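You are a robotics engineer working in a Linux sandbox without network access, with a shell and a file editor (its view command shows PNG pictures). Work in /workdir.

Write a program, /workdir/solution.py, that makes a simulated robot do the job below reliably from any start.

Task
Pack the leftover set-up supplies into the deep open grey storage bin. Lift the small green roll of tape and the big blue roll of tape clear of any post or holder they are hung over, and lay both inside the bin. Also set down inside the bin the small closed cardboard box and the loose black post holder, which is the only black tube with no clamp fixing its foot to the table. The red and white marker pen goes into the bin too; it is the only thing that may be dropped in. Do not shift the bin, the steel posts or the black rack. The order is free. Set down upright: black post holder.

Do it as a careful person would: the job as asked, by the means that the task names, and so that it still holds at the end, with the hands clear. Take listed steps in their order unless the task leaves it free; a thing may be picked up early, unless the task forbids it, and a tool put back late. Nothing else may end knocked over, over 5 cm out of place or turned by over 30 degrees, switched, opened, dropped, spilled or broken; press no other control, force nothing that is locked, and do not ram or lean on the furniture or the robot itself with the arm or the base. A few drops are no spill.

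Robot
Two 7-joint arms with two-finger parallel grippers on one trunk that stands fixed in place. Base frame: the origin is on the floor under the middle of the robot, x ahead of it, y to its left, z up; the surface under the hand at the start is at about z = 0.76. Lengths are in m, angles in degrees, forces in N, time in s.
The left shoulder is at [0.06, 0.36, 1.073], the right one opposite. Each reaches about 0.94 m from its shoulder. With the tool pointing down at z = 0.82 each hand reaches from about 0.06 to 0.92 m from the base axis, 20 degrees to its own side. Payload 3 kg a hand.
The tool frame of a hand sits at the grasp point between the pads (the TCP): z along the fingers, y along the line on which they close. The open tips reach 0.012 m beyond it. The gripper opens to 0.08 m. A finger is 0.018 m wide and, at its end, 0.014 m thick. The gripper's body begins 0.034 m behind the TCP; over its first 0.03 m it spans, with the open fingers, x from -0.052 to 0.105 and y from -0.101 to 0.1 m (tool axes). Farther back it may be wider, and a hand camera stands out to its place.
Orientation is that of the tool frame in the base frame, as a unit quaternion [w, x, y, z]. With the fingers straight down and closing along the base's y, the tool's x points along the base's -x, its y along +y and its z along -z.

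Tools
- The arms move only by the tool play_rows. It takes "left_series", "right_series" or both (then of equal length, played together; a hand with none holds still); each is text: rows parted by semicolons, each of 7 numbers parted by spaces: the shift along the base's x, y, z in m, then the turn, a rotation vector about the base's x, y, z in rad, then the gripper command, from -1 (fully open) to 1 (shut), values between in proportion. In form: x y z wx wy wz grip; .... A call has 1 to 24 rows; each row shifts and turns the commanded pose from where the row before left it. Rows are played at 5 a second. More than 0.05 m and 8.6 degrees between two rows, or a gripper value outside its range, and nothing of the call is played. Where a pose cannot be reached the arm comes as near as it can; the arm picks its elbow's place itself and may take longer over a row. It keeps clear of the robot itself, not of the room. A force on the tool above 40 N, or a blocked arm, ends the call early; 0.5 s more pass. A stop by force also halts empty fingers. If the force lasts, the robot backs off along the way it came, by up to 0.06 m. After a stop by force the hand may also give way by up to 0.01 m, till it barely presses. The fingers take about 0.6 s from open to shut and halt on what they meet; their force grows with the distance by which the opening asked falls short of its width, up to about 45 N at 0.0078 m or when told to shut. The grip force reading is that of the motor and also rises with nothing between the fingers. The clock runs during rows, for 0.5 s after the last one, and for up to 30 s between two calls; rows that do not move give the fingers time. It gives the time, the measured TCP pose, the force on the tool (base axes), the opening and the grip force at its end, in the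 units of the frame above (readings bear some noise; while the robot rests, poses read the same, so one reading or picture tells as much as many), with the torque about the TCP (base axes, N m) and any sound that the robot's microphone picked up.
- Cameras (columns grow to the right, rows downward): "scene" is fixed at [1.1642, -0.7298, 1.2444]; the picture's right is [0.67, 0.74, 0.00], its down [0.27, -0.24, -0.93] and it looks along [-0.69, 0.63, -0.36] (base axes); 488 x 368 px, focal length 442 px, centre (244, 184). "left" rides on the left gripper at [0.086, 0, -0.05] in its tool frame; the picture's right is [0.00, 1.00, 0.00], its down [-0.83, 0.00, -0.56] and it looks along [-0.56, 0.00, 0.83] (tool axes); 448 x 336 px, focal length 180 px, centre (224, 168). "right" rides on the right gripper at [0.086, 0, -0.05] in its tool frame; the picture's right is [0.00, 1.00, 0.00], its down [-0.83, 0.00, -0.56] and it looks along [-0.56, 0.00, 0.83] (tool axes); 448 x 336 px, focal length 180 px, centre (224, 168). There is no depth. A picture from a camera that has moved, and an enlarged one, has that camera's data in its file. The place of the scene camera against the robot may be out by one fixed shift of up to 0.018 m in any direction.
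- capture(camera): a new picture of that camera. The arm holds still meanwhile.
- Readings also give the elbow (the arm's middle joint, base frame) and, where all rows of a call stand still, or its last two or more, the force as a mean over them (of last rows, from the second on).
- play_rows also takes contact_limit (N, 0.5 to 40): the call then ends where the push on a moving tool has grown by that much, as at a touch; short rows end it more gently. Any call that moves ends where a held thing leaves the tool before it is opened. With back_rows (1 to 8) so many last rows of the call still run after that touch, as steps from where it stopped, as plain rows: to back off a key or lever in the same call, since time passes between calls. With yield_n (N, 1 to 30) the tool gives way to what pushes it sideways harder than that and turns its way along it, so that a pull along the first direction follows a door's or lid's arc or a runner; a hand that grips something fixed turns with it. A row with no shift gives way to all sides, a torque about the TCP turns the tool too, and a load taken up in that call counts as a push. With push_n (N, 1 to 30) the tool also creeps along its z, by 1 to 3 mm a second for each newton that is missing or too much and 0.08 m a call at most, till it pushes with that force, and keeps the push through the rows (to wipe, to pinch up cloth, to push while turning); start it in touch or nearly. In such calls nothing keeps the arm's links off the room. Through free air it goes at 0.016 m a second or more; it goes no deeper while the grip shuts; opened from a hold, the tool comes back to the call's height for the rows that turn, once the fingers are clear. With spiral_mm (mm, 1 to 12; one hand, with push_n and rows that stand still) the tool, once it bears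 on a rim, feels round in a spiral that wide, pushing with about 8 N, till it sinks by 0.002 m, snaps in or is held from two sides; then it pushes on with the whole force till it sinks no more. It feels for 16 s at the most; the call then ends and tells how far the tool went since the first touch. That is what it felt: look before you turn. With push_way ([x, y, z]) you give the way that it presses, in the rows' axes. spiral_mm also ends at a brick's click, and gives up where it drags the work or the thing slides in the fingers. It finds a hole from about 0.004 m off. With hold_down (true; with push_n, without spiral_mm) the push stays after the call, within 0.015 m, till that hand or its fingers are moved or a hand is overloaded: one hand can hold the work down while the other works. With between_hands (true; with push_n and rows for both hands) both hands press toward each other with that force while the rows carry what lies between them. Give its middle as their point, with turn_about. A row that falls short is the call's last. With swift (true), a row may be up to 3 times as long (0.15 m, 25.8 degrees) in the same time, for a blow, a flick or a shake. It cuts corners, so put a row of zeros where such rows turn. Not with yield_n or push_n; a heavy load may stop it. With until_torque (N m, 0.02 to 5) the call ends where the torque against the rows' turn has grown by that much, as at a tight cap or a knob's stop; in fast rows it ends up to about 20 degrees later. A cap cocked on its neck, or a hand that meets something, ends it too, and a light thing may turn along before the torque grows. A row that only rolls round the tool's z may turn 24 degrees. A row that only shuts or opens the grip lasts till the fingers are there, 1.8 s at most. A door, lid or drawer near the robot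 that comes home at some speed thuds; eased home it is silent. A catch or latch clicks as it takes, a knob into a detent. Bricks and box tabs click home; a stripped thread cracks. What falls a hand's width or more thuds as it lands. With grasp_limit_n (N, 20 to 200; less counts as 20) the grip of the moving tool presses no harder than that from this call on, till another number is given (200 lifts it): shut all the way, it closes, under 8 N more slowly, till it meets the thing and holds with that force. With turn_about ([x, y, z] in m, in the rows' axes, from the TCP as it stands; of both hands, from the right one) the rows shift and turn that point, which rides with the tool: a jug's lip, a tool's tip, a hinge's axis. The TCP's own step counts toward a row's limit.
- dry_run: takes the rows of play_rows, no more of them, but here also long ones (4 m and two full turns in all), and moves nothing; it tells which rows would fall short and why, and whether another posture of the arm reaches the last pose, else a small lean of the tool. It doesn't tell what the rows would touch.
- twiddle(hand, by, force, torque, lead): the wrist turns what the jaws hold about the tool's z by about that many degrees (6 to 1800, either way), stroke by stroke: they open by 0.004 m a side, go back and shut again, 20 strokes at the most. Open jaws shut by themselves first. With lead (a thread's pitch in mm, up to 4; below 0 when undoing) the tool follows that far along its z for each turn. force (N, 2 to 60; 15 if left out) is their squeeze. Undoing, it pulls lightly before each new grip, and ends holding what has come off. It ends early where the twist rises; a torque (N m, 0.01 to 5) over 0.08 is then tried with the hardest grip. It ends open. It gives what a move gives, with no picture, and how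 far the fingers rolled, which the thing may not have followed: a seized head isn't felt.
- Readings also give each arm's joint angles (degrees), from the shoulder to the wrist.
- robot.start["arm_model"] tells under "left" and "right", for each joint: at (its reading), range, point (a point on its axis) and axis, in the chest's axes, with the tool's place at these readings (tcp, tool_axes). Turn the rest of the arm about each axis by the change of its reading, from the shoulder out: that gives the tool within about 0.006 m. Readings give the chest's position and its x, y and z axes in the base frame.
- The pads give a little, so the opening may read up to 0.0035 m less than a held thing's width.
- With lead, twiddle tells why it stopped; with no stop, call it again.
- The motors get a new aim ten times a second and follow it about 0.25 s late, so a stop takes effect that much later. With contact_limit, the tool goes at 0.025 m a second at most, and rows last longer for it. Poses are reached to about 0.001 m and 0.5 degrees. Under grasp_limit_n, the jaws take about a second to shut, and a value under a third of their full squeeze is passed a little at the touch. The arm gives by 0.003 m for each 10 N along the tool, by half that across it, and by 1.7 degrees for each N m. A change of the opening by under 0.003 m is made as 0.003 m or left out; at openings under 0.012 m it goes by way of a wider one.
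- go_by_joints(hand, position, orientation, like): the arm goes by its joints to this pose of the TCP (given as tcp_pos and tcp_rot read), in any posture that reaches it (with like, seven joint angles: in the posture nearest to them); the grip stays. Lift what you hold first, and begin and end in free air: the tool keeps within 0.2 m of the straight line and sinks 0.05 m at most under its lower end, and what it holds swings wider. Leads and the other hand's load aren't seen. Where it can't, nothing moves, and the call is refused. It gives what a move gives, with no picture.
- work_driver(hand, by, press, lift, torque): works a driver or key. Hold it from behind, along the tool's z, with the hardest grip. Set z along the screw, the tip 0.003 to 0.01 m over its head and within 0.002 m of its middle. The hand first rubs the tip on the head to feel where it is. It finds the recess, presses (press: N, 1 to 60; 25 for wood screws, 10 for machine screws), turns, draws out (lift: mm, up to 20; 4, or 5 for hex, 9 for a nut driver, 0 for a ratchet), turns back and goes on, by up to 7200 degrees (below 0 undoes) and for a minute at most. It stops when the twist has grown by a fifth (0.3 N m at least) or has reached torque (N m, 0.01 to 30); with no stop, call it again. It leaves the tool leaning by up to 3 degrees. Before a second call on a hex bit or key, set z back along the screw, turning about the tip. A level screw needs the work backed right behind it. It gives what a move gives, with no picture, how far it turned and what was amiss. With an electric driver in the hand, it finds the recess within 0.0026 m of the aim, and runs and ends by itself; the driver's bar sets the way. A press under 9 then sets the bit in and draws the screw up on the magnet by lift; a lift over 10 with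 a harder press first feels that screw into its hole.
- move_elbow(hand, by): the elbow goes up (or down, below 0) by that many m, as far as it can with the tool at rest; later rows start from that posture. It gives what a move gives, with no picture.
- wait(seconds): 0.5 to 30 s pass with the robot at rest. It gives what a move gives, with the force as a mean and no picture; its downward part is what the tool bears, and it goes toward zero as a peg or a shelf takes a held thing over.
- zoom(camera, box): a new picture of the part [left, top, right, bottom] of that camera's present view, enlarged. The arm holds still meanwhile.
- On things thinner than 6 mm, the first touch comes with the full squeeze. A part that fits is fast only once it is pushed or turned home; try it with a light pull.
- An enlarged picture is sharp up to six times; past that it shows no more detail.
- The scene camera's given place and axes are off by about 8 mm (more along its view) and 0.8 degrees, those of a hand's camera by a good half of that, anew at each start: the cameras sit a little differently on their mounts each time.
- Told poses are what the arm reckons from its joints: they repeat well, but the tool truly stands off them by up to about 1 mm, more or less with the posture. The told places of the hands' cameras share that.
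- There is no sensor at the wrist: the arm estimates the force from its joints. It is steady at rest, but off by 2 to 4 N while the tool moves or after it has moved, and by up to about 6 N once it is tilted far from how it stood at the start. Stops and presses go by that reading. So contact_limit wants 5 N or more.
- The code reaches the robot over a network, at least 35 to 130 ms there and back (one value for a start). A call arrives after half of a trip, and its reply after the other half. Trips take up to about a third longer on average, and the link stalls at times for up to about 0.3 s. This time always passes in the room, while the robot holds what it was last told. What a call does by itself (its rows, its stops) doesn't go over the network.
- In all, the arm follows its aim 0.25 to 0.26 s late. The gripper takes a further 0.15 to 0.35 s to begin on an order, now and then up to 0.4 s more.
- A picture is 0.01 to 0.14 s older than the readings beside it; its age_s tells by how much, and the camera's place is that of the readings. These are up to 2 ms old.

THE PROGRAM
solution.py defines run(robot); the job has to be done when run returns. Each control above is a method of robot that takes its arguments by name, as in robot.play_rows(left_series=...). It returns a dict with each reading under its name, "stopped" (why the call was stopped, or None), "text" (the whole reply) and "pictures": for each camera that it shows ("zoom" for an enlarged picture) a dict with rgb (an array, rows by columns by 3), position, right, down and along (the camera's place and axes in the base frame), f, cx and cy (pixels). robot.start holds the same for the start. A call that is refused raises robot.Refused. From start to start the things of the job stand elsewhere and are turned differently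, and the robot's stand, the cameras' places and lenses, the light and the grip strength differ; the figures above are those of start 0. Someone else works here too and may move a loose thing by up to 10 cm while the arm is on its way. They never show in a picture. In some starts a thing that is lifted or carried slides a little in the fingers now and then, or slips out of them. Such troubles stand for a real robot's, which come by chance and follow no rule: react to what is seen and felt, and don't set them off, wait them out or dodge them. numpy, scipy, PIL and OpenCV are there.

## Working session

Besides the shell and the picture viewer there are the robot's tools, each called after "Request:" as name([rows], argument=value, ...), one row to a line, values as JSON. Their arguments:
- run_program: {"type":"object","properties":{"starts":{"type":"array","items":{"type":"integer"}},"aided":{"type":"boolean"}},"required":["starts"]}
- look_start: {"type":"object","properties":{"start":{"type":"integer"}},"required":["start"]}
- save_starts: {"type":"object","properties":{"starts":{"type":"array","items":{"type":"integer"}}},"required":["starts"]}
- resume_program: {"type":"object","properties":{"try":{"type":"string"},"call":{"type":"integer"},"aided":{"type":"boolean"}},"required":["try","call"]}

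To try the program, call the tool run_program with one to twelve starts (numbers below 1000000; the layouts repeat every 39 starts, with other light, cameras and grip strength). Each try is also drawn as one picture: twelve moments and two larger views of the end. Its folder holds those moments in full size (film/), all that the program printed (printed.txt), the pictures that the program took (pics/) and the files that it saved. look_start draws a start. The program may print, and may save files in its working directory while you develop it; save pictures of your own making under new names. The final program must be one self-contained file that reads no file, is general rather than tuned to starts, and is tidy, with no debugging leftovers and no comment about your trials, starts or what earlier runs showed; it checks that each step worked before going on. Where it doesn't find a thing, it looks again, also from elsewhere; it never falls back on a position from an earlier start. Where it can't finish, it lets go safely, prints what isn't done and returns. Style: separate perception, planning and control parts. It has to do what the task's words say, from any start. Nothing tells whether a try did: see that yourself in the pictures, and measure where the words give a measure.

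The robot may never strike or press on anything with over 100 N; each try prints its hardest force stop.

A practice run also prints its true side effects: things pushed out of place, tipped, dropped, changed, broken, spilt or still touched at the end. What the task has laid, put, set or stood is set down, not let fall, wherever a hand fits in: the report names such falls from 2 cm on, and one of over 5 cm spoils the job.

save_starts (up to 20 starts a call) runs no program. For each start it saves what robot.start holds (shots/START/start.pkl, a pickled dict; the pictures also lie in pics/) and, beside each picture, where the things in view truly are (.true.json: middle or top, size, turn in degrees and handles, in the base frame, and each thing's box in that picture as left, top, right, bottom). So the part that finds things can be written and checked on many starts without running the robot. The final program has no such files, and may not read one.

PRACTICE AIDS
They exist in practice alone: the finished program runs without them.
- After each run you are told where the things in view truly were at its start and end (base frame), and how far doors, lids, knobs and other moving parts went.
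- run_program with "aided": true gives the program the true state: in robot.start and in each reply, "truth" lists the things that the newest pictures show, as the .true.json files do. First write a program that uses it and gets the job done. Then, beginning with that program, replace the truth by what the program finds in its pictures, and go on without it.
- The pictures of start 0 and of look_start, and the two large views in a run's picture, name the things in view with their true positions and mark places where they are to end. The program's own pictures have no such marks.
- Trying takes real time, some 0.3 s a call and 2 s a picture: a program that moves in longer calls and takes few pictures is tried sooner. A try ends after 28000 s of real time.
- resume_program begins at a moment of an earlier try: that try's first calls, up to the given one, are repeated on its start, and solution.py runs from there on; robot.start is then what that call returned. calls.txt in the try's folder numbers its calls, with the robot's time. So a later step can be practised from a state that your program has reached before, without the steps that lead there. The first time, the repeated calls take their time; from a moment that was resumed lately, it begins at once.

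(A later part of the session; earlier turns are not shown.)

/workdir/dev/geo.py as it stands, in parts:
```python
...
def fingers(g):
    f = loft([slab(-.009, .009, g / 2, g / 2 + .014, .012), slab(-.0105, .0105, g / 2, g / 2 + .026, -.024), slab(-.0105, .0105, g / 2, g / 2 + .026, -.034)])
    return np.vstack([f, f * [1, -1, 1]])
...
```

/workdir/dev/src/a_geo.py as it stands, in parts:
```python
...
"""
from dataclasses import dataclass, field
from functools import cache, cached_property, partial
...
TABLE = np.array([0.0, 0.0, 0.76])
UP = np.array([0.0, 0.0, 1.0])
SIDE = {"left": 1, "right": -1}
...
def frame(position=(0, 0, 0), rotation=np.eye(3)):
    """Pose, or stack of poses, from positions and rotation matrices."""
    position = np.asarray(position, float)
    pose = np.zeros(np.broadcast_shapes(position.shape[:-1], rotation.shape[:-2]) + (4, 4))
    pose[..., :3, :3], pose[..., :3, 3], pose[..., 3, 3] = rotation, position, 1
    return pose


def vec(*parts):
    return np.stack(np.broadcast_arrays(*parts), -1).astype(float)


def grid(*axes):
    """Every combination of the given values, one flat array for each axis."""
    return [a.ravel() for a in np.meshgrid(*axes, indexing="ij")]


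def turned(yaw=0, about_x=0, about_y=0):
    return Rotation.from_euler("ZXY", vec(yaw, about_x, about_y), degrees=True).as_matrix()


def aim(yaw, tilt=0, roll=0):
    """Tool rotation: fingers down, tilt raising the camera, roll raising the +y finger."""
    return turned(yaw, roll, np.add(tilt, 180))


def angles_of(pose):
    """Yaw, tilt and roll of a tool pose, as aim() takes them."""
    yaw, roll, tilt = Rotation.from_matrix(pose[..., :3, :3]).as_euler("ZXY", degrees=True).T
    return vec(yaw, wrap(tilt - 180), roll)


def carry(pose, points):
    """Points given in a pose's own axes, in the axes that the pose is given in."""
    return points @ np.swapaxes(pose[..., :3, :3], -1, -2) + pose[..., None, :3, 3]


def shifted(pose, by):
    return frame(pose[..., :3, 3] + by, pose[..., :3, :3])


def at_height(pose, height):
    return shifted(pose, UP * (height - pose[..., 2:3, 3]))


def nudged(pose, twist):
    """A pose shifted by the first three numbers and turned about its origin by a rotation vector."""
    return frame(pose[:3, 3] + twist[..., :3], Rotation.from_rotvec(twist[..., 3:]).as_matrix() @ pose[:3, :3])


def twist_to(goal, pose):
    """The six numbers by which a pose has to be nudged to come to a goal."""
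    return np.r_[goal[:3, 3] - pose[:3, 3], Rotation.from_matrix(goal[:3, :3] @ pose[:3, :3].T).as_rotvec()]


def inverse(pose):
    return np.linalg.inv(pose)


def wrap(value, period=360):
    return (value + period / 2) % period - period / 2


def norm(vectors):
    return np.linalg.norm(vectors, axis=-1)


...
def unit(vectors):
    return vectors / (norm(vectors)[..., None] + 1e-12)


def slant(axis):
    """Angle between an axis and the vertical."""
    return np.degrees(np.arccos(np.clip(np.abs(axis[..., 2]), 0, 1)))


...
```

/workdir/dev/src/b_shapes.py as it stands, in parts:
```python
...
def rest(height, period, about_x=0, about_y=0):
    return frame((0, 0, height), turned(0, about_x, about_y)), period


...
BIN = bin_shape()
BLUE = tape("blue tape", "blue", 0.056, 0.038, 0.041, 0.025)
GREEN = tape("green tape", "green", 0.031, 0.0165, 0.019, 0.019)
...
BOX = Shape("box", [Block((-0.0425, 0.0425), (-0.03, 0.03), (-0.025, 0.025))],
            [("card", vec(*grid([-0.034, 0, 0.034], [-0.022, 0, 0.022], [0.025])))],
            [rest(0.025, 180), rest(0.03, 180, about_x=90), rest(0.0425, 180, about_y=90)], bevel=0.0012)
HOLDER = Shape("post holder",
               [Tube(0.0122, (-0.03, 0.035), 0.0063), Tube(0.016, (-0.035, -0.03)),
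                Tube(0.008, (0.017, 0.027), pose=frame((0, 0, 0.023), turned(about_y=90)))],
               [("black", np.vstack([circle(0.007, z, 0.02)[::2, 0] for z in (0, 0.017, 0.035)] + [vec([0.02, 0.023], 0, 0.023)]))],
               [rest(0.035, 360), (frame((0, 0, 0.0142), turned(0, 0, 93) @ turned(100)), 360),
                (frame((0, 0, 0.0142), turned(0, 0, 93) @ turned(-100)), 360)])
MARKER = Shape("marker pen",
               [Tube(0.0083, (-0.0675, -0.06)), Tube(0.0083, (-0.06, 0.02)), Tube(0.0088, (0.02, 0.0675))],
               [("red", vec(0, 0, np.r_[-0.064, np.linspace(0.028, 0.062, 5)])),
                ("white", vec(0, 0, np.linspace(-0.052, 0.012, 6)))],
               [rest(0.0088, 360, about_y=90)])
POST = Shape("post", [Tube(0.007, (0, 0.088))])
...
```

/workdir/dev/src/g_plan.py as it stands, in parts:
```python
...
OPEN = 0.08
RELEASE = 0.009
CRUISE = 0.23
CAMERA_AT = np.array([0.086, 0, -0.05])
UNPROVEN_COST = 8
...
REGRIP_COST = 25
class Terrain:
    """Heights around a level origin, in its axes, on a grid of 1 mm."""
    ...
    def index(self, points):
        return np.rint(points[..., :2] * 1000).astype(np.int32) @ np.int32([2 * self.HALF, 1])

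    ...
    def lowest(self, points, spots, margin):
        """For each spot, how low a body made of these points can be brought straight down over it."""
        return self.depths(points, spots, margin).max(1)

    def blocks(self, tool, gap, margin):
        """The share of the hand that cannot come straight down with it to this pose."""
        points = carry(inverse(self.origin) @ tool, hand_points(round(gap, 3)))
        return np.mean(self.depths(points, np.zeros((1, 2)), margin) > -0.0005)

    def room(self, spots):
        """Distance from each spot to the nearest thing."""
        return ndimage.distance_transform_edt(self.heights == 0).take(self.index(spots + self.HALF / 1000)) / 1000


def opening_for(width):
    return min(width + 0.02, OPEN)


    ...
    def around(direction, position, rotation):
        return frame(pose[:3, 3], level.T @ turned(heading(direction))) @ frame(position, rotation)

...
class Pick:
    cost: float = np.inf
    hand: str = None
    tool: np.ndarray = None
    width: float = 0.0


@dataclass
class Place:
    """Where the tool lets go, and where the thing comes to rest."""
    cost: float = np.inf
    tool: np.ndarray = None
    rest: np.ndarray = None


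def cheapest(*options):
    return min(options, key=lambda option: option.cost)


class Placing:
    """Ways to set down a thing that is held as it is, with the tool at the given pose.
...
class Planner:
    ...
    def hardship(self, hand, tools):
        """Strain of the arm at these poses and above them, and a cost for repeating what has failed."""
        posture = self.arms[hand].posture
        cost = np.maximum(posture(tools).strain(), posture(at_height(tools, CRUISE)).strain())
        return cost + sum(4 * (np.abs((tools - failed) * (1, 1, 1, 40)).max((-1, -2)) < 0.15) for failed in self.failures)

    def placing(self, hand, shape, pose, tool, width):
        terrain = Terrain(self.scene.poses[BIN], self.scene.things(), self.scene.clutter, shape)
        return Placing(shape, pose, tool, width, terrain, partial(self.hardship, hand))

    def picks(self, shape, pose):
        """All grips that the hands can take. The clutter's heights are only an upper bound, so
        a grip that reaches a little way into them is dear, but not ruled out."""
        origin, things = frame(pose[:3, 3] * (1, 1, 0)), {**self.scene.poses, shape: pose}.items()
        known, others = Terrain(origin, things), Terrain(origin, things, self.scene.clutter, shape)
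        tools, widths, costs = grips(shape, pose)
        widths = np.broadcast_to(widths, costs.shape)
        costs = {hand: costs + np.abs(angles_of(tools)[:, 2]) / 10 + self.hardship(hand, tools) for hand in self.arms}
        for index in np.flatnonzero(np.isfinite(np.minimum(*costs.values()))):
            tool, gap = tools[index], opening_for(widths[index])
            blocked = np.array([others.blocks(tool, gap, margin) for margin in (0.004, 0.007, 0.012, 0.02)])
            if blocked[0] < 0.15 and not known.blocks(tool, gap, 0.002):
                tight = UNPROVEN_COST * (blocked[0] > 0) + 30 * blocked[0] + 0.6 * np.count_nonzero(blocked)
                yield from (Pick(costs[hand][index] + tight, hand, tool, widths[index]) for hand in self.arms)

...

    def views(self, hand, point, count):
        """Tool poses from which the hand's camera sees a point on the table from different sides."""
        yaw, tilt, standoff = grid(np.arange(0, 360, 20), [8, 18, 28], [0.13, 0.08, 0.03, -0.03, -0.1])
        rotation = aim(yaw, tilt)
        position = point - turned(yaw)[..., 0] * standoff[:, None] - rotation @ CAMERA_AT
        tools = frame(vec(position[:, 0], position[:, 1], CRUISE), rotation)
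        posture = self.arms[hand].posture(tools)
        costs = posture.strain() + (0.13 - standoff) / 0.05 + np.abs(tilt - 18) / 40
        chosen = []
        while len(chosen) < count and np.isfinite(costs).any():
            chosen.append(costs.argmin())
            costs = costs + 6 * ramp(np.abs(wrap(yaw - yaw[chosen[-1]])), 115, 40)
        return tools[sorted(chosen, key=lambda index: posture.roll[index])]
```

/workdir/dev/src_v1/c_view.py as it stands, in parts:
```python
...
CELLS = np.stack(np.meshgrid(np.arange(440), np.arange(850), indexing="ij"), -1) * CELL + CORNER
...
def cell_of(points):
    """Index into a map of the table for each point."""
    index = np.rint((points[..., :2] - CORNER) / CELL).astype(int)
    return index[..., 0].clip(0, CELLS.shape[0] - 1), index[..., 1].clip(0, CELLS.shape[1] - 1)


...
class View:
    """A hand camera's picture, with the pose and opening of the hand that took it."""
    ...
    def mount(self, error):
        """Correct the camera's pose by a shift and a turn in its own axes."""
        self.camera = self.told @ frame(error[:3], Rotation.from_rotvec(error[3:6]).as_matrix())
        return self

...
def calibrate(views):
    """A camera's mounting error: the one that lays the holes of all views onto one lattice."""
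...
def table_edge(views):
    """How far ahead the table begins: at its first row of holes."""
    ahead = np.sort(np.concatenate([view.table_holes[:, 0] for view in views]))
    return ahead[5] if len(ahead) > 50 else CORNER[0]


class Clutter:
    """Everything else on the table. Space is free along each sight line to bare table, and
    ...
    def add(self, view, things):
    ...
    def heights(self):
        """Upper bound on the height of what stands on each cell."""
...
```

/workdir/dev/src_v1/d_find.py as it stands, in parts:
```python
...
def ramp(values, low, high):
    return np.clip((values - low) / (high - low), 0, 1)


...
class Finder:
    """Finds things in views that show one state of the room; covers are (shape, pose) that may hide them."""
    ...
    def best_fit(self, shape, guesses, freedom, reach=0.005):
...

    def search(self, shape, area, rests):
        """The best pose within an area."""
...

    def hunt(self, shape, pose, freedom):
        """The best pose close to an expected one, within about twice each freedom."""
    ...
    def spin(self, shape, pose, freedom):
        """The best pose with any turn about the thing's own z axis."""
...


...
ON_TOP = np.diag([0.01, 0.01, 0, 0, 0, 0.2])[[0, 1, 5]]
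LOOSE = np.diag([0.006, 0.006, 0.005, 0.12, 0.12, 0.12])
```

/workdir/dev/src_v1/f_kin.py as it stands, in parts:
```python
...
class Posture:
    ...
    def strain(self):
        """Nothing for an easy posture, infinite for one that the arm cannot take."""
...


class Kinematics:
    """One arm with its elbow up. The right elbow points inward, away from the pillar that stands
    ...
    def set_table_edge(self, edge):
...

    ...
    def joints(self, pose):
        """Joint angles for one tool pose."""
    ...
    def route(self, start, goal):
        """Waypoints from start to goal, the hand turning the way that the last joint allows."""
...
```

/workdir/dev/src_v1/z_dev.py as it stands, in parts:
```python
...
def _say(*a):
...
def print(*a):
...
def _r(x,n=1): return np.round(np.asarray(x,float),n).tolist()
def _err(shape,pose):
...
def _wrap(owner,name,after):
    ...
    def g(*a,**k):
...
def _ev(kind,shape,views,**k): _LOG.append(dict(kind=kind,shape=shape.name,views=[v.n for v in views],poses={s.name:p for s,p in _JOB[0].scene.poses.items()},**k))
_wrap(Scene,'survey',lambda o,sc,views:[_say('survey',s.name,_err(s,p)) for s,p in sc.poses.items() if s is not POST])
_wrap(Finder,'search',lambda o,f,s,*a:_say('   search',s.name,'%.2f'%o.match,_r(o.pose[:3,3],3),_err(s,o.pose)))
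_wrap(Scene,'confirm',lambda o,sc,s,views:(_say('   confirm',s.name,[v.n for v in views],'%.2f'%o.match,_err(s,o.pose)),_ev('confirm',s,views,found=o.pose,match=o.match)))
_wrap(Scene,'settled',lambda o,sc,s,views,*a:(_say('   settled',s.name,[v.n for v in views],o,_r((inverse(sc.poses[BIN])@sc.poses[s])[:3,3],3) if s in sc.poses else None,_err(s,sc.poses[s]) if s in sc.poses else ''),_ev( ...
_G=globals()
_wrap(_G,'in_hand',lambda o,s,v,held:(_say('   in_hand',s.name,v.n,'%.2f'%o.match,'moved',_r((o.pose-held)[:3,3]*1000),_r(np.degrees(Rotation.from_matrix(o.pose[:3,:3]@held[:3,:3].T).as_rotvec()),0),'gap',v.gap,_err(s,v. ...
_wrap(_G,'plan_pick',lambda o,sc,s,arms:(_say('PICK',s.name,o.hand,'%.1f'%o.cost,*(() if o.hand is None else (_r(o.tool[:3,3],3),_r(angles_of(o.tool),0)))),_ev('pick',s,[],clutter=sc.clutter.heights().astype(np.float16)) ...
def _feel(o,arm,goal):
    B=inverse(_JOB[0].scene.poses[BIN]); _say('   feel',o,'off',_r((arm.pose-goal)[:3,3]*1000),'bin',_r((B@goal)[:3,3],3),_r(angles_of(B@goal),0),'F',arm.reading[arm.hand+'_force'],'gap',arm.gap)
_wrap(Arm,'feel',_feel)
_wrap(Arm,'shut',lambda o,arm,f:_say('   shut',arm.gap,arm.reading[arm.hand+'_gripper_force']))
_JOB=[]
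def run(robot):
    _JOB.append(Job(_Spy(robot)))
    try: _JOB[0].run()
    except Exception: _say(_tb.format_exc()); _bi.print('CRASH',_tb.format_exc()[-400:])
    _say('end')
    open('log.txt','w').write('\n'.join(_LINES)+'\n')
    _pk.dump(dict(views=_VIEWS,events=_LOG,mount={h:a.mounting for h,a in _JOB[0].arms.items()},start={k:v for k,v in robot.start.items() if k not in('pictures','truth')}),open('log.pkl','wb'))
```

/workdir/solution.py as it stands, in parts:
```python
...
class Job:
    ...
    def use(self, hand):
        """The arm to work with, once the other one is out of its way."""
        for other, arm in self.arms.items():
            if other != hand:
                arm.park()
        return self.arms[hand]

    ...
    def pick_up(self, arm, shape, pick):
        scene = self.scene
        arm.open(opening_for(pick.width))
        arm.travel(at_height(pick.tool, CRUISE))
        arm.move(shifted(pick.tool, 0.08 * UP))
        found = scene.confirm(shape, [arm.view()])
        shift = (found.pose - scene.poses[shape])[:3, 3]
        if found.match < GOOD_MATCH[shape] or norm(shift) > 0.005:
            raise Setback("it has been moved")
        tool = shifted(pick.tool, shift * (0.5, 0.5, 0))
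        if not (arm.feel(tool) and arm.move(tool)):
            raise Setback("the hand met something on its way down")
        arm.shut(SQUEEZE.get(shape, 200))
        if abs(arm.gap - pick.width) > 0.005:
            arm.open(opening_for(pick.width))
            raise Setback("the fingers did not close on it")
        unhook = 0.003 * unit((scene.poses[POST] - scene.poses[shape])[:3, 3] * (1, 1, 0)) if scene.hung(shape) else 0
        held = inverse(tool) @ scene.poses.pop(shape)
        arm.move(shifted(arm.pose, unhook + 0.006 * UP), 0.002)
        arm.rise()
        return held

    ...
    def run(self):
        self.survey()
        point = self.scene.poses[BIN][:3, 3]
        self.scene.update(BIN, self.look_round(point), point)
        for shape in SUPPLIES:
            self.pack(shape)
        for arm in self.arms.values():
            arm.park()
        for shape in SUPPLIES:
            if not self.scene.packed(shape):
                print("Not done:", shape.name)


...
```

View /workdir/dev/v/a.png

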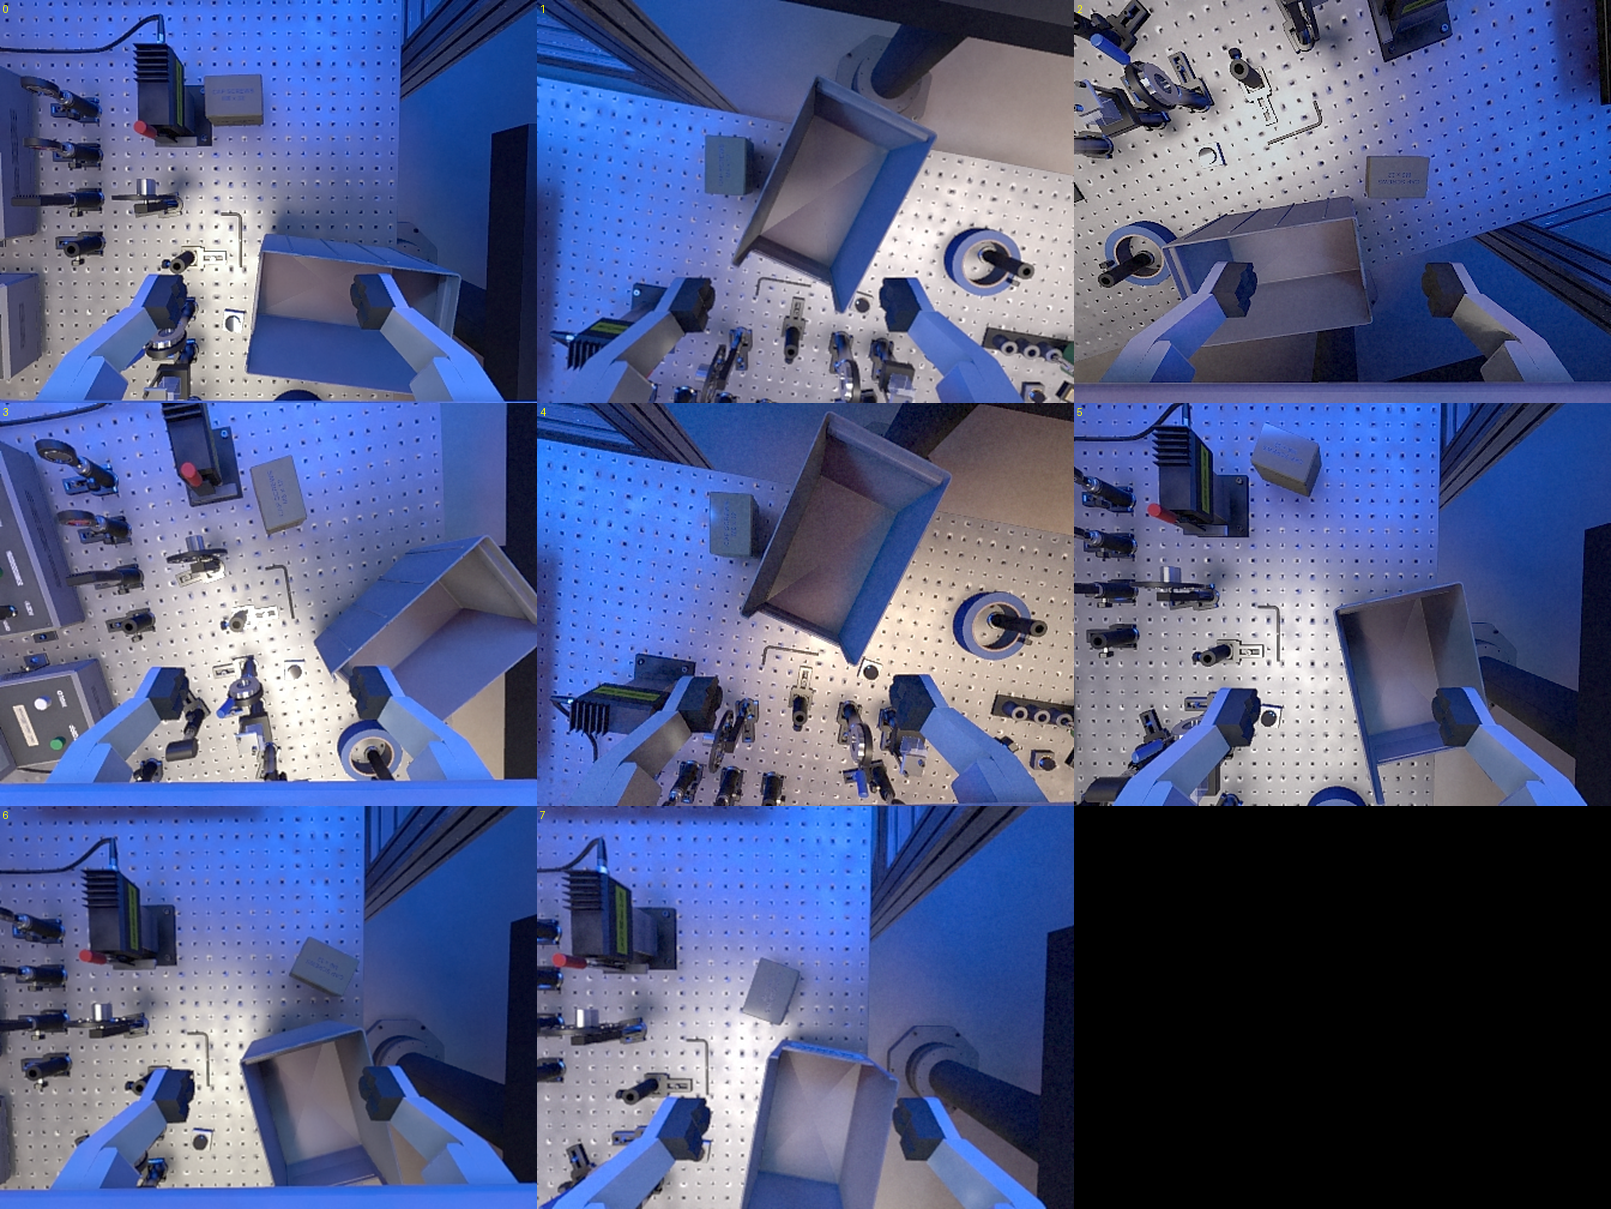

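```bash
cd /workdir/dev && python - <<'E'
def sub(f,a,b,n=1):
    s=open(f).read(); assert s.count(a)>=1,(f,a); open(f,'w').write(s.replace(a,b) if n==0 else s.replace(a,b,n))
f='src/g_plan.py'
sub(f,'''    width: float = 0.0


@dataclass
class Place:''','''    width: float = 0.0
    cramped: bool = True


@dataclass
class Drag:
    cost: float = np.inf
    hand: str = None
    tool: np.ndarray = None
    shift: np.ndarray = None


@dataclass
class Place:''')
sub(f,'''                yield from (Pick(costs[hand][index] + tight, hand, tool, widths[index]) for hand in self.arms)''',
'''                yield from (Pick(costs[hand][index] + tight, hand, tool, widths[index], blocked[0] > 0) for hand in self.arms)''')
sub(f,'''    def views(self, hand, point, count):''','''    def drag(self, shape):
        """How the fingertips, pressed on top of a thing that is hemmed in, draw it into the open."""
        pose, best = self.scene.poses[shape], Drag()
        terrain = Terrain(frame(pose[:3, 3] * (1, 1, 0)), self.scene.things(), self.scene.clutter, shape)
        body = shape.probes @ pose[:3, :3].T
        way, length = grid(np.arange(0, 360, 15), [0.03, 0.05, 0.07, 0.1])
        shifts = turned(way)[..., 0] * length[:, None]
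        rubs = np.max([terrain.lowest(body, part * shifts[:, :2], 0.002) for part in (0.3, 0.6, 1)], 0) > pose[2, 3] + 0.003
        costs = 20 * ramp(terrain.room(shifts[:, :2]), 0.13, 0.03) + length / 0.03
        costs[rubs | (pose[0, 3] + shifts[:, 0] < self.scene.clutter.edge + 0.04)] = np.inf
        shift = shifts[costs.argmin()]
        yaw, tilt = grid(np.arange(0, 360, 15), [0, 10, -10])
        for tool, lean in zip(frame(pose[:3, 3] + UP * (body[:, 2].max() + 0.015), aim(yaw, tilt)), np.abs(tilt)):
            ends = np.stack([tool, shifted(tool, shift)])
            tight = [any(terrain.blocks(end, DRAG_GAP, margin) for end in ends) for margin in (0.004, 0.012, 0.02)]
            for hand in () if tight[0] else self.arms:
                cost = costs.min() + sum(tight) + lean / 10 + self.hardship(hand, ends).max()
                best = cheapest(best, Drag(cost, hand, tool, shift))
        return best

    def views(self, hand, point, count):''')
sub(f,'''CRUISE = 0.23
''','''DRAG_GAP = 0.016
CRUISE = 0.23
ABOVE_ALL = 0.14
''')
sub('src/a_geo.py','''def inverse(pose):''','''def apart(first, second):
    """How far two poses of a thing differ: the larger shift of two points on its z axis."""
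    return norm(carry(first - second, vec(0, 0, [-0.04, 0.04]))).max()


def inverse(pose):''')
E
cat > src/e_scene.py <<'E'


# ======================================================================================
# Perception: what is known about the room
# ======================================================================================

SUPPLIES = GREEN, HOLDER, BLUE, BOX, MARKER
WORK_AREA = (CELLS[..., 0] > 0.34) & (CELLS[..., 0] < 0.96) & (np.abs(CELLS[..., 1]) < 0.72)
GOOD_MATCH = {BIN: 0.9, BLUE: 0.8, GREEN: 0.7, BOX: 0.7, HOLDER: 0.7, MARKER: 0.8}


class Scene:
    """Where the bin and the supplies are, and what else stands on the table. doubts holds,
    for each thing whose place is not sure, the point at which to look for it first."""

    def __init__(self):
        self.poses, self.doubts, self.clutter = {}, {}, Clutter()

    def things(self):
        return list(self.poses.items())

    def in_bin(self, shape):
        """Whether all of a thing lies within the bin's walls."""
        if shape not in self.poses or BIN not in self.poses:
            return False
        corners = carry(inverse(self.poses[BIN]) @ self.poses[shape], shape.corners)
        return bool((np.abs(corners) < (0.08, 0.122, 0.125)).all())

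    def packed(self, shape):
        return self.in_bin(shape) and shape not in self.doubts and (shape is not HOLDER or self.poses[shape][2, 2] > 0.98)

    def finder(self, views, shape):
        return Finder(views, [(other, pose) for other, pose in self.things() if other in (BIN, BOX) and other is not shape])

    def survey(self, views):
        """Find everything in the first views of the table."""
        finder = Finder(views)
        for shape in (BIN, *SUPPLIES):
            rests = shape.rests[-1:] if shape is GREEN else shape.rests[:1]
            self.accept(shape, finder.search(shape, WORK_AREA & ~self.taken(shape), rests))
        self.clutter.edge = table_edge(views)
        self.note_clutter(views)

    def note_clutter(self, views):
        for view in views:
            self.clutter.add(view, self.things())

    def accept(self, shape, found):
        """Take a sighting for true if it matches well; tells whether it does."""
        if found.match < GOOD_MATCH[shape]:
            return False
        self.poses[shape] = found.pose
        self.doubts.pop(shape, None)
        if shape is GREEN and POST not in self.poses and 12 < slant(found.pose[:3, 2]) < 30 and not self.in_bin(GREEN):
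            self.poses[POST] = post_of(found.pose)
        return True

    def taken(self, shape):
        """Map of where other things stand; the holder and a tape may stand one within the other."""
        taken = np.zeros(CELLS.shape[:2], np.uint8)
        for other, pose in self.things():
            if other is not shape and {other, shape} - {HOLDER, BLUE, GREEN, POST}:
                cv2.fillConvexPoly(taken, cv2.convexHull(np.int32(cell_of(carry(pose, other.corners))).T[:, ::-1].copy()), 1)
        return taken > 0

    def hung(self, shape):
        pose = self.poses[shape]
        return shape is GREEN and POST in self.poses and norm((pose - self.poses[POST])[:2, 3]) < 0.02

    def confirm(self, shape, views):
        """Fit a thing where it is thought to be."""
        finder, pose = self.finder(views, shape), self.poses[shape]
        lies_flat = abs(carry(pose, shape.corners)[:, 2].min()) < 0.002 and not self.hung(shape)
        freedom = ON_TOP if lies_flat else LOOSE
        found = finder.best_fit(shape, [pose], freedom)
        return finder.spin(shape, found.pose, freedom) if shape is HOLDER and lies_flat and pose[2, 2] > 0.9 else found

    def seek(self, shape, views, around):
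        """The best sighting near a point: at rest on the table, or else aslant or on top of something."""
        finder, near = self.finder(views, shape), WORK_AREA & (norm(CELLS - around[:2]) < 0.22)
        found = finder.search(shape, near & ~self.taken(shape), shape.rests)
        if found.match > 1 or shape is BIN:
            return found
        raised = [(shifted(pose, rise * UP), period) for rise in (0.004, 0.016, 0.03) for pose, period in shape.rests]
        guesses = [finder.best_fit(shape, finder.guesses(shape, lie, near, 2), 2 * LOOSE) for lie in raised]
        guesses = sorted([found, *guesses], key=lambda guess: -guess.match)[:3]
        return max([found, *[finder.hunt(shape, guess.pose, 2 * LOOSE) for guess in guesses]], key=lambda guess: guess.match)

    def update(self, shape, views, around):
        """Find a thing in new views, where it was or else near a point; tells whether it was found."""
        if shape in self.poses and self.accept(shape, self.confirm(shape, views)):
            return True
        return self.accept(shape, self.seek(shape, views, around))

    def settle(self, shape, views):
        """Find a thing that has just been let go in the bin, and see that the others there have stayed."""
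        freedom = LOOSE * ((4, 4, 2, 1.5, 1.5, 1.5) if shape is MARKER else (1, 1, 0.5, 0.5, 0.5, 1))
        self.accept(shape, self.finder(views, shape).hunt(shape, self.poses[shape], freedom))
        for other in (BIN, *filter(self.packed, SUPPLIES)):
            if other is not shape and not self.accept(other, self.confirm(other, views)):
                self.doubts[other] = self.poses[other][:3, 3]


def post_of(tape_pose):
    """The steel post hardly shows, but a tape that hangs aslant has it against its raised side."""
    downhill = unit(tape_pose[:3, 2] * np.sign(tape_pose[2, 2]) * (1, 1, 0))
    return frame(tape_pose[:3, 3] * (1, 1, 0) - 0.006 * downhill)


def in_hand(shape, view, held):
    """Find a held thing between the fingers; the pose is given and returned in the tool's axes."""
    for scale in (1, 3):
        spread = np.diag([0.005 * scale, 0.001, 0.004 * scale, 0.03, 0.15 * scale, 0.03])
        freedom = (spread.reshape(6, 2, 3) @ view.tool[:3, :3].T).reshape(6, 6)
        found = Finder([view]).hunt(shape, view.tool @ held, freedom)
        if found.match > GOOD_MATCH[shape]:
            return inverse(view.tool) @ found.pose
    return None
E
cat > src/h_arm.py <<'E'


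# ======================================================================================
# Control: one arm and what it holds
# ======================================================================================

PARK = {"left": frame((0.36, 0.36, 0.6), aim(0)), "right": frame((0.36, -0.22, 0.6), aim(0))}


class Setback(Exception):
    """A step did not work out."""


class Arm:
    def __init__(self, robot, hand):
        self.robot, self.hand, self.reading = robot, hand, robot.start
        self.kinematics = Kinematics(robot.start, hand)
        self.opening, self.mounting = OPEN, np.zeros(6)

    @property
    def pose(self):
        rotation = Rotation.from_quat(np.roll(self.reading[self.hand + "_tcp_rot"], -1)).as_matrix()
        return frame(self.reading[self.hand + "_tcp_pos"] - TABLE, rotation)

    @property
    def gap(self):
        return self.reading[self.hand + "_finger_gap"]

    def view(self, reply=None):
        picture = (reply or self.robot.capture(camera=self.hand))["pictures"][self.hand]
        return View(picture, self.pose, self.gap).mount(self.mounting)

    def play(self, steps, **options):
        """Play shifts and turns; tells whether all of them were played."""
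        rows = np.c_[steps, np.full(len(steps), np.clip(1 - 2 * self.opening / OPEN, -1, 1))]
        for part in np.array_split(rows, (len(rows) + 23) // 24):
            series = ";".join(" ".join(f"{value:.6f}" for value in row) for row in part)
            self.reading = self.robot.play_rows(**{self.hand + "_series": series}, **options)
            if self.reading["stopped"]:
                return False
        return True

    def steps_to(self, goal, step):
        twist = twist_to(goal, self.pose)
        count = int(max(norm(twist[:3]) / step, np.degrees(norm(twist[3:])) / 6)) + 1
        return np.tile(twist / count, (count, 1))

    def move(self, goal, step=0.03, **options):
        """Go straight to a pose."""
        if not self.play(self.steps_to(goal, step), **options):
            raise Setback(self.reading["stopped"])

    def feel(self, goal, force=6):
        """Go slowly to a pose and stop at a touch; tells whether there was none."""
        return self.play(self.steps_to(goal, 0.005), contact_limit=force)

    def rise(self):
        """Go straight up, slowly at first, until the hand is above everything on the table."""
        climb = CRUISE - self.pose[2, 3]
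        if climb > 0.1:
            self.move(shifted(self.pose, 0.03 * UP), 0.006)
        if climb > 0.005:
            self.move(at_height(self.pose, CRUISE), 0.02)

    def travel(self, goal):
        """Go to a pose above everything on the table."""
        if norm(twist_to(goal, self.pose) * (1, 1, 0, 0.1, 0.1, 0.1)) < 0.015 and self.pose[2, 3] > ABOVE_ALL:
            return self.move(goal)
        self.rise()
        for waypoint in self.kinematics.route(self.pose, goal):
            try:
                self.reading = self.robot.go_by_joints(
                    hand=self.hand, position=list(waypoint[:3, 3] + TABLE), like=list(self.kinematics.joints(waypoint)),
                    orientation=list(np.roll(Rotation.from_matrix(waypoint[:3, :3]).as_quat(), 1)))
            except self.robot.Refused:
                self.move(waypoint)
            if self.reading["stopped"]:
                raise Setback(self.reading["stopped"])
        if apart(self.pose, goal) > 0.01:
            raise Setback("the hand fell short")

    def park(self):
        if apart(self.pose, PARK[self.hand]) > 0.02:
            self.travel(PARK[self.hand])

    def open(self, opening):
        if opening != self.opening:
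            self.opening = opening
            self.play(np.zeros((1, 6)))

    def shut(self, force):
        self.opening = 0.0
        self.play(np.zeros((3, 6)), grasp_limit_n=force)

    def holds(self):
        """Whether something is between the shut fingers, once these have had time to close."""
        if self.opening > 0:
            return False
        self.reading = self.robot.wait(seconds=1.5 if self.reading["stopped"] else 0.5)
        return self.gap > 0.008


class Load:
    """A thing between an arm's fingers. held is its pose in the tool's axes, and taken_at
    the tool's pose when it was picked up."""

    def __init__(self, arm, shape, pose):
        self.arm, self.shape, self.taken_at, self.held = arm, shape, arm.pose, inverse(arm.pose) @ pose

    @property
    def pose(self):
        return self.arm.pose @ self.held

    def look(self):
        """See how it lies in the hand now; tells whether it could be made out."""
        if not self.arm.holds():
            raise Setback("it has slipped out of the fingers")
        seen = in_hand(self.shape, self.arm.view(), self.held)
        if seen is not None:
            self.held = seen if apart(seen, self.held) > 0.005 else nudged(self.held, twist_to(seen, self.held) / 2)
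        return seen is not None

    def hover(self, tool):
        """The pose over this one at which the thing just clears everything."""
        return shifted(tool, UP * max(ABOVE_ALL - carry(tool @ self.held, self.shape.corners)[:, 2].min(), 0))

    def release(self):
        self.arm.open(min(self.arm.gap + RELEASE, OPEN))
        self.arm.rise()
E
cat > src/i_job.py <<'E'


# ======================================================================================
# Control: the job
# ======================================================================================

SURVEY = {"left": [(0.48, 0.24, 0, 10), (0.5, 0.04, 0, 28), (0.66, 0.06, -80, 25), (0.68, 0.26, -160, 25),
                   (0.64, 0.46, -80, 12), (0.48, 0.46, -10, 28)],
          "right": [(0.48, -0.06, 0, 10), (0.66, -0.08, 80, 25), (0.76, -0.26, 160, 20), (0.66, -0.3, 90, 32),
                    (0.6, -0.28, 10, 28)]}
SQUEEZE = {BOX: 25}
ATTEMPTS = 6


@contextmanager
def attempt(subject):
    """Report a setback and go on."""
    try:
        yield
    except Setback as reason:
        print(f"{subject}: {reason}")


class Job:
    def __init__(self, robot):
        self.robot, self.scene = robot, Scene()
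        self.arms = {hand: Arm(robot, hand) for hand in SIDE}
        self.planner = Planner(self.scene, {hand: arm.kinematics for hand, arm in self.arms.items()})

    def run(self):
        self.survey()
        self.scene.doubts[BIN] = self.scene.poses.get(BIN, frame(PARK["right"][:3, 3]))[:3, 3]
        for shape in 2 * SUPPLIES:
            self.pack(shape)
        for hand, arm in self.arms.items():
            with attempt(f"{hand} arm"):
                arm.park()
        left_over = [shape.name for shape in SUPPLIES if not self.scene.packed(shape)]
        print("Not done: " + ", ".join(left_over) if left_over else "Everything is in the bin.")

    def use(self, hand):
        """The arm to work with, once the other one is out of its way."""
        for other, arm in self.arms.items():
            if other != hand:
                arm.park()
        return self.arms[hand]

    def survey(self):
        views = {hand: [arm.view(self.robot.start)] for hand, arm in self.arms.items()}
        with attempt("survey"):
            if self.arms["left"].pose[1, 3] < 0.15:
                self.arms["left"].park()
        for hand, arm in self.arms.items():
            for x, y, yaw, tilt in SURVEY[hand]:
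                with attempt("survey"):
                    self.use(hand).travel(frame((x, y, 0.28), aim(yaw, tilt)))
                    views[hand].append(arm.view())
            arm.mounting = calibrate(views[hand])
            self.arms["right"].kinematics.set_table_edge(table_edge(views["left"]))
        self.scene.survey(views["left"] + views["right"])

    def look_round(self, point, hand=None):
        """Views of a point from three sides."""
        arm = self.use(hand or ("left" if point[1] > -0.02 else "right"))
        arm.rise()
        arm.open(OPEN)
        views = []
        for tool in self.planner.views(arm.hand, point, arm.pose):
            arm.travel(tool)
            views.append(arm.view())
        return views

    def locate(self, shape):
        """Look for a thing where it should be, then all over the table; tells whether it was found."""
        scene = self.scene
        first = scene.doubts.setdefault(shape, scene.poses.get(shape, PARK["left"])[:3, 3])
        sweep = vec(*grid(scene.clutter.edge + np.array([0.12, 0.32]), [-0.5, -0.2, 0.1, 0.4], 0))
        for point in [first, *sweep[np.argsort(norm(sweep - first))]]:
            views = self.look_round(point * (1, 1, 0))
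            if not (views and scene.update(shape, views, point)):
                continue
            scene.note_clutter(views)
            spot = scene.poses[shape][:3, 3]
            if norm((spot - point)[:2]) > 0.05:
                views = self.look_round(spot * (1, 1, 0))
                if not (views and scene.update(shape, views, spot)):
                    continue
                scene.note_clutter(views)
            return True
        return False

    def pack(self, shape):
        scene, drags = self.scene, 2 if shape is BOX else 0
        for _ in range(ATTEMPTS):
            with attempt(shape.name):
                if scene.packed(shape) or BIN in scene.doubts and not self.locate(BIN):
                    return
                if not self.locate(shape) or scene.packed(shape):
                    return
                pick = self.planner.pick(shape)
                if pick.cramped and drags > 0 and self.drag(shape):
                    drags -= 1
                elif pick.hand is None:
                    return
                else:
                    self.deliver(self.pick_up(shape, pick))

    def approach(self, arm, shape, tool):
        """Come down on a thing, looking on the way whether it is still there."""
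        arm.travel(at_height(tool, CRUISE))
        arm.move(at_height(tool, max(ABOVE_ALL, tool[2, 3] + 0.05) + 0.02))
        for height in (0.035, 0.0):
            free = arm.feel(shifted(tool, height * UP))
            found = self.scene.confirm(shape, [arm.view()])
            shift = (found.pose - self.scene.poses[shape])[:3, 3] * (1, 1, 0)
            if found.match < GOOD_MATCH[shape] or norm(shift) > 0.005:
                raise Setback("it is no longer where it was")
            if not free:
                self.planner.failures.append(tool)
                raise Setback("the hand met something on its way down")
        arm.move(shifted(tool, shift / 2))

    def drag(self, shape):
        """Draw a thing out of a tight spot; tells whether there was a way to."""
        drag = self.planner.drag(shape)
        if drag.hand is None:
            return False
        arm = self.use(drag.hand)
        arm.open(DRAG_GAP)
        self.approach(arm, shape, drag.tool)
        self.scene.doubts[shape] = self.scene.poses[shape][:3, 3] + drag.shift
        arm.move(arm.pose, push_n=6, push_way=[0, 0, -1])
        arm.move(shifted(arm.pose, drag.shift), 0.005, push_n=6, push_way=[0, 0, -1])
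        return True

    def pick_up(self, shape, pick):
        scene, arm = self.scene, self.use(pick.hand)
        arm.open(opening_for(pick.width))
        self.approach(arm, shape, pick.tool)
        arm.shut(SQUEEZE.get(shape, 200))
        if abs(arm.gap - pick.width) > 0.005:
            arm.open(opening_for(pick.width))
            self.planner.failures.append(pick.tool)
            raise Setback("the fingers did not close on it")
        return Load(arm, shape, scene.poses[shape])

    def lift(self, load):
        """Lift it straight off whatever it hangs over."""
        scene, arm = self.scene, load.arm
        unhook = np.zeros(3)
        if scene.hung(load.shape):
            unhook = 0.003 * unit((scene.poses[POST] - load.pose)[:3, 3] * (1, 1, 0))
        del scene.poses[load.shape]
        for shift in (unhook + 0.006 * UP, 0.075 * UP):
            if not arm.feel(shifted(arm.pose, shift), 10):
                raise Setback(arm.reading["stopped"])
        arm.rise()

    def deliver(self, load):
        """Set a thing down in the bin; failing that, on the table for a new grip, or where it came from."""
        for step in (self.into_bin, self.onto_table, self.put_back):
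            with attempt(load.shape.name):
                step(load)
                return
            self.scene.doubts[load.shape] = load.pose[:3, 3]
            if not load.arm.holds():
                return
        load.release()

    def into_bin(self, load):
        self.lift(load)
        if not load.look():
            raise Setback("it cannot be made out between the fingers")
        self.set_down(load, Placing.in_bin)
        middle = (self.scene.poses[load.shape] + self.scene.poses[BIN])[:3, 3] / 2
        self.scene.settle(load.shape, self.look_round(middle * (1, 1, 0), load.arm.hand))

    def onto_table(self, load):
        self.set_down(load, partial(Placing.on_table, edge=self.scene.clutter.edge))

    def put_back(self, load):
        if norm((load.arm.pose - load.taken_at)[:2, 3]) > 0.01:
            load.arm.travel(at_height(load.taken_at, CRUISE))
        load.arm.feel(load.taken_at)
        self.scene.doubts[load.shape] = load.pose[:3, 3]
        load.release()

    def set_down(self, load, choose):
        """Lower a thing to the place that choose picks, and let go once it is seen to be there."""
        arm, shape = load.arm, load.shape
        for slack in (0.003, 0.003, 0.004, 0.005, 0.006):
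            place = choose(self.planner.placing(arm.hand, shape, load.pose, arm.pose, arm.gap))
            if place.cost > REGRIP_COST:
                break
            planned = place.tool @ load.held
            arm.travel(at_height(place.tool, CRUISE))
            arm.move(load.hover(place.tool))
            load.look()
            if apart(place.tool @ load.held, planned) > slack:
                continue
            arm.feel(shifted(place.tool, -0.003 * UP * (shape is HOLDER)))
            load.look()
            if apart(load.pose, planned) < 2 * slack:
                self.scene.poses[shape], self.scene.doubts[shape] = place.rest, place.rest[:3, 3]
                return load.release()
            self.planner.failures.append(place.tool)
            arm.rise()
        raise Setback("it cannot be set down there as it is held")


def run(robot):
    Job(robot).run()
E
python - <<'E'
def sub(f,a,b,n=1):
    s=open(f).read(); assert s.count(a)>=1,(f,a); open(f,'w').write(s.replace(a,b) if n==0 else s.replace(a,b,n))
sub('/workdir/dev/src/a_geo.py','from dataclasses','from contextlib import contextmanager\nfrom dataclasses')
f='/workdir/dev/src/g_plan.py'
s=open(f).read(); i=s.index('    def views(self, hand, point, count):')
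s=s[:i]+'''    def views(self, hand, point, start):
        """Three tool poses from which the hand's camera sees a point on the table from different sides."""
        yaw, tilt, standoff = grid(np.arange(0, 360, 20), [8, 18, 28], [0.13, 0.08, 0.03, -0.03, -0.1])
        rotation = aim(yaw, tilt)
        position = point - turned(yaw)[..., 0] * standoff[:, None] - rotation @ CAMERA_AT
        tools = frame(vec(position[:, 0], position[:, 1], CRUISE), rotation)
        posture = self.arms[hand].posture(tools)
        costs = posture.strain() + (0.13 - standoff) / 0.05 + np.abs(tilt - 18) / 40
        chosen = []
        while len(chosen) < 3 and np.isfinite(costs).any():
            chosen.append(costs.argmin())
            costs = costs + 6 * ramp(np.abs(wrap(yaw - yaw[chosen[-1]])), 115, 40)
        return tools[sorted(chosen, key=lambda index: posture.roll[index], reverse=bool(self.arms[hand].posture(start).roll > 0))]
'''
open(f,'w').write(s)
f='/workdir/dev/src/z_dev.py'
s=open(f).read(); i=s.index("_wrap(Scene,'survey'"); j=s.index("_JOB=[]")
s=s[:i]+'''_wrap(Finder,'search',lambda o,f,s,*a:_say('   search',s.name,'%.2f'%o.match,_r(o.pose[:3,3],3),_err(s,o.pose)))
_wrap(Scene,'seek',lambda o,sc,s,views,around:(_say('   SEEK',s.name,[v.n for v in views],'%.2f'%o.match,_r(o.pose[:3,3],3),_err(s,o.pose)),_ev('seek',s,views,found=o.pose,match=o.match,around=around)))
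_wrap(Scene,'confirm',lambda o,sc,s,views:(_say('   confirm',s.name,[v.n for v in views],'%.2f'%o.match,_err(s,o.pose)),_ev('confirm',s,views,found=o.pose,match=o.match)))
_M=[0]
_wrap(Finder,'hunt',lambda o,*a:_M.__setitem__(0,o.match))
_wrap(Scene,'settle',lambda o,sc,s,views,*a:(_say('SETTLED',s.name,[v.n for v in views],'%.2f'%_M[0],_r((inverse(sc.poses[BIN])@sc.poses[s])[:3,3],3),_err(s,sc.poses[s]),'doubts',[d.name for d in sc.doubts]),_ev('settled',s,views)))
_G=globals()
def _ih(o,s,v,held):
    if o is None: _say('   in_hand',s.name,v.n,'NONE %.2f'%_M[0],'gap',v.gap)
    else: _say('   in_hand',s.name,v.n,'%.2f'%_M[0],'moved',_r((o-held)[:3,3]*1000),_r(np.degrees(twist_to(o,held)[3:]),0),'gap',v.gap,_err(s,v.tool@o))
    _ev('in_hand',s,[v],held=held,found=o,match=_M[0])
_wrap(_G,'in_hand',_ih)
_wrap(Planner,'pick',lambda o,p,s:(_say('PICK',s.name,o.hand,'%.1f'%o.cost,'cramped' if o.cramped else '',*(() if o.hand is None else (_r(o.tool[:3,3],3),_r(angles_of(o.tool),0)))),_ev('pick',s,[],clutter=p.scene.clutter.heights().astype(np.float16))))
_wrap(Planner,'drag',lambda o,p,s:_say('DRAG',s.name,o.hand,'%.1f'%o.cost,*(() if o.hand is None else (_r(o.tool[:3,3],3),_r(angles_of(o.tool),0),_r(o.shift,3)))))
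_sd=Job.set_down
def _set_down(job,load,choose):
    def ch(P):
        o=choose(P); B=inverse(job.scene.poses[BIN])
        _say('PLACE',load.shape.name,'%.1f'%o.cost,*(() if o.tool is None else ('tool',_r((B@o.tool)[:3,3],3),_r(angles_of(B@o.tool),0),'rest',_r((B@o.rest)[:3,3],3),'fall %.0f'%(1000*(o.tool@load.held-o.rest)[2,3]))))
        _ev('place',load.shape,[],held=load.held,tool=load.arm.pose,gap=load.arm.gap,hand=load.arm.hand,place=o.tool)
        return o
    return _sd(job,load,ch)
Job.set_down=_set_down
def _feel(o,arm,goal,*a):
    if not o: _say('   TOUCH off',_r((arm.pose-goal)[:3,3]*1000),'F',arm.reading[arm.hand+'_force'],'gap',arm.gap)
_wrap(Arm,'feel',_feel)
_wrap(Arm,'shut',lambda o,arm,f:_say('   shut',arm.gap,arm.reading[arm.hand+'_gripper_force']))
'''+s[j:]
open(f,'w').write(s)
E
./build.sh dev
```

```text
1682 ../solution.py
```

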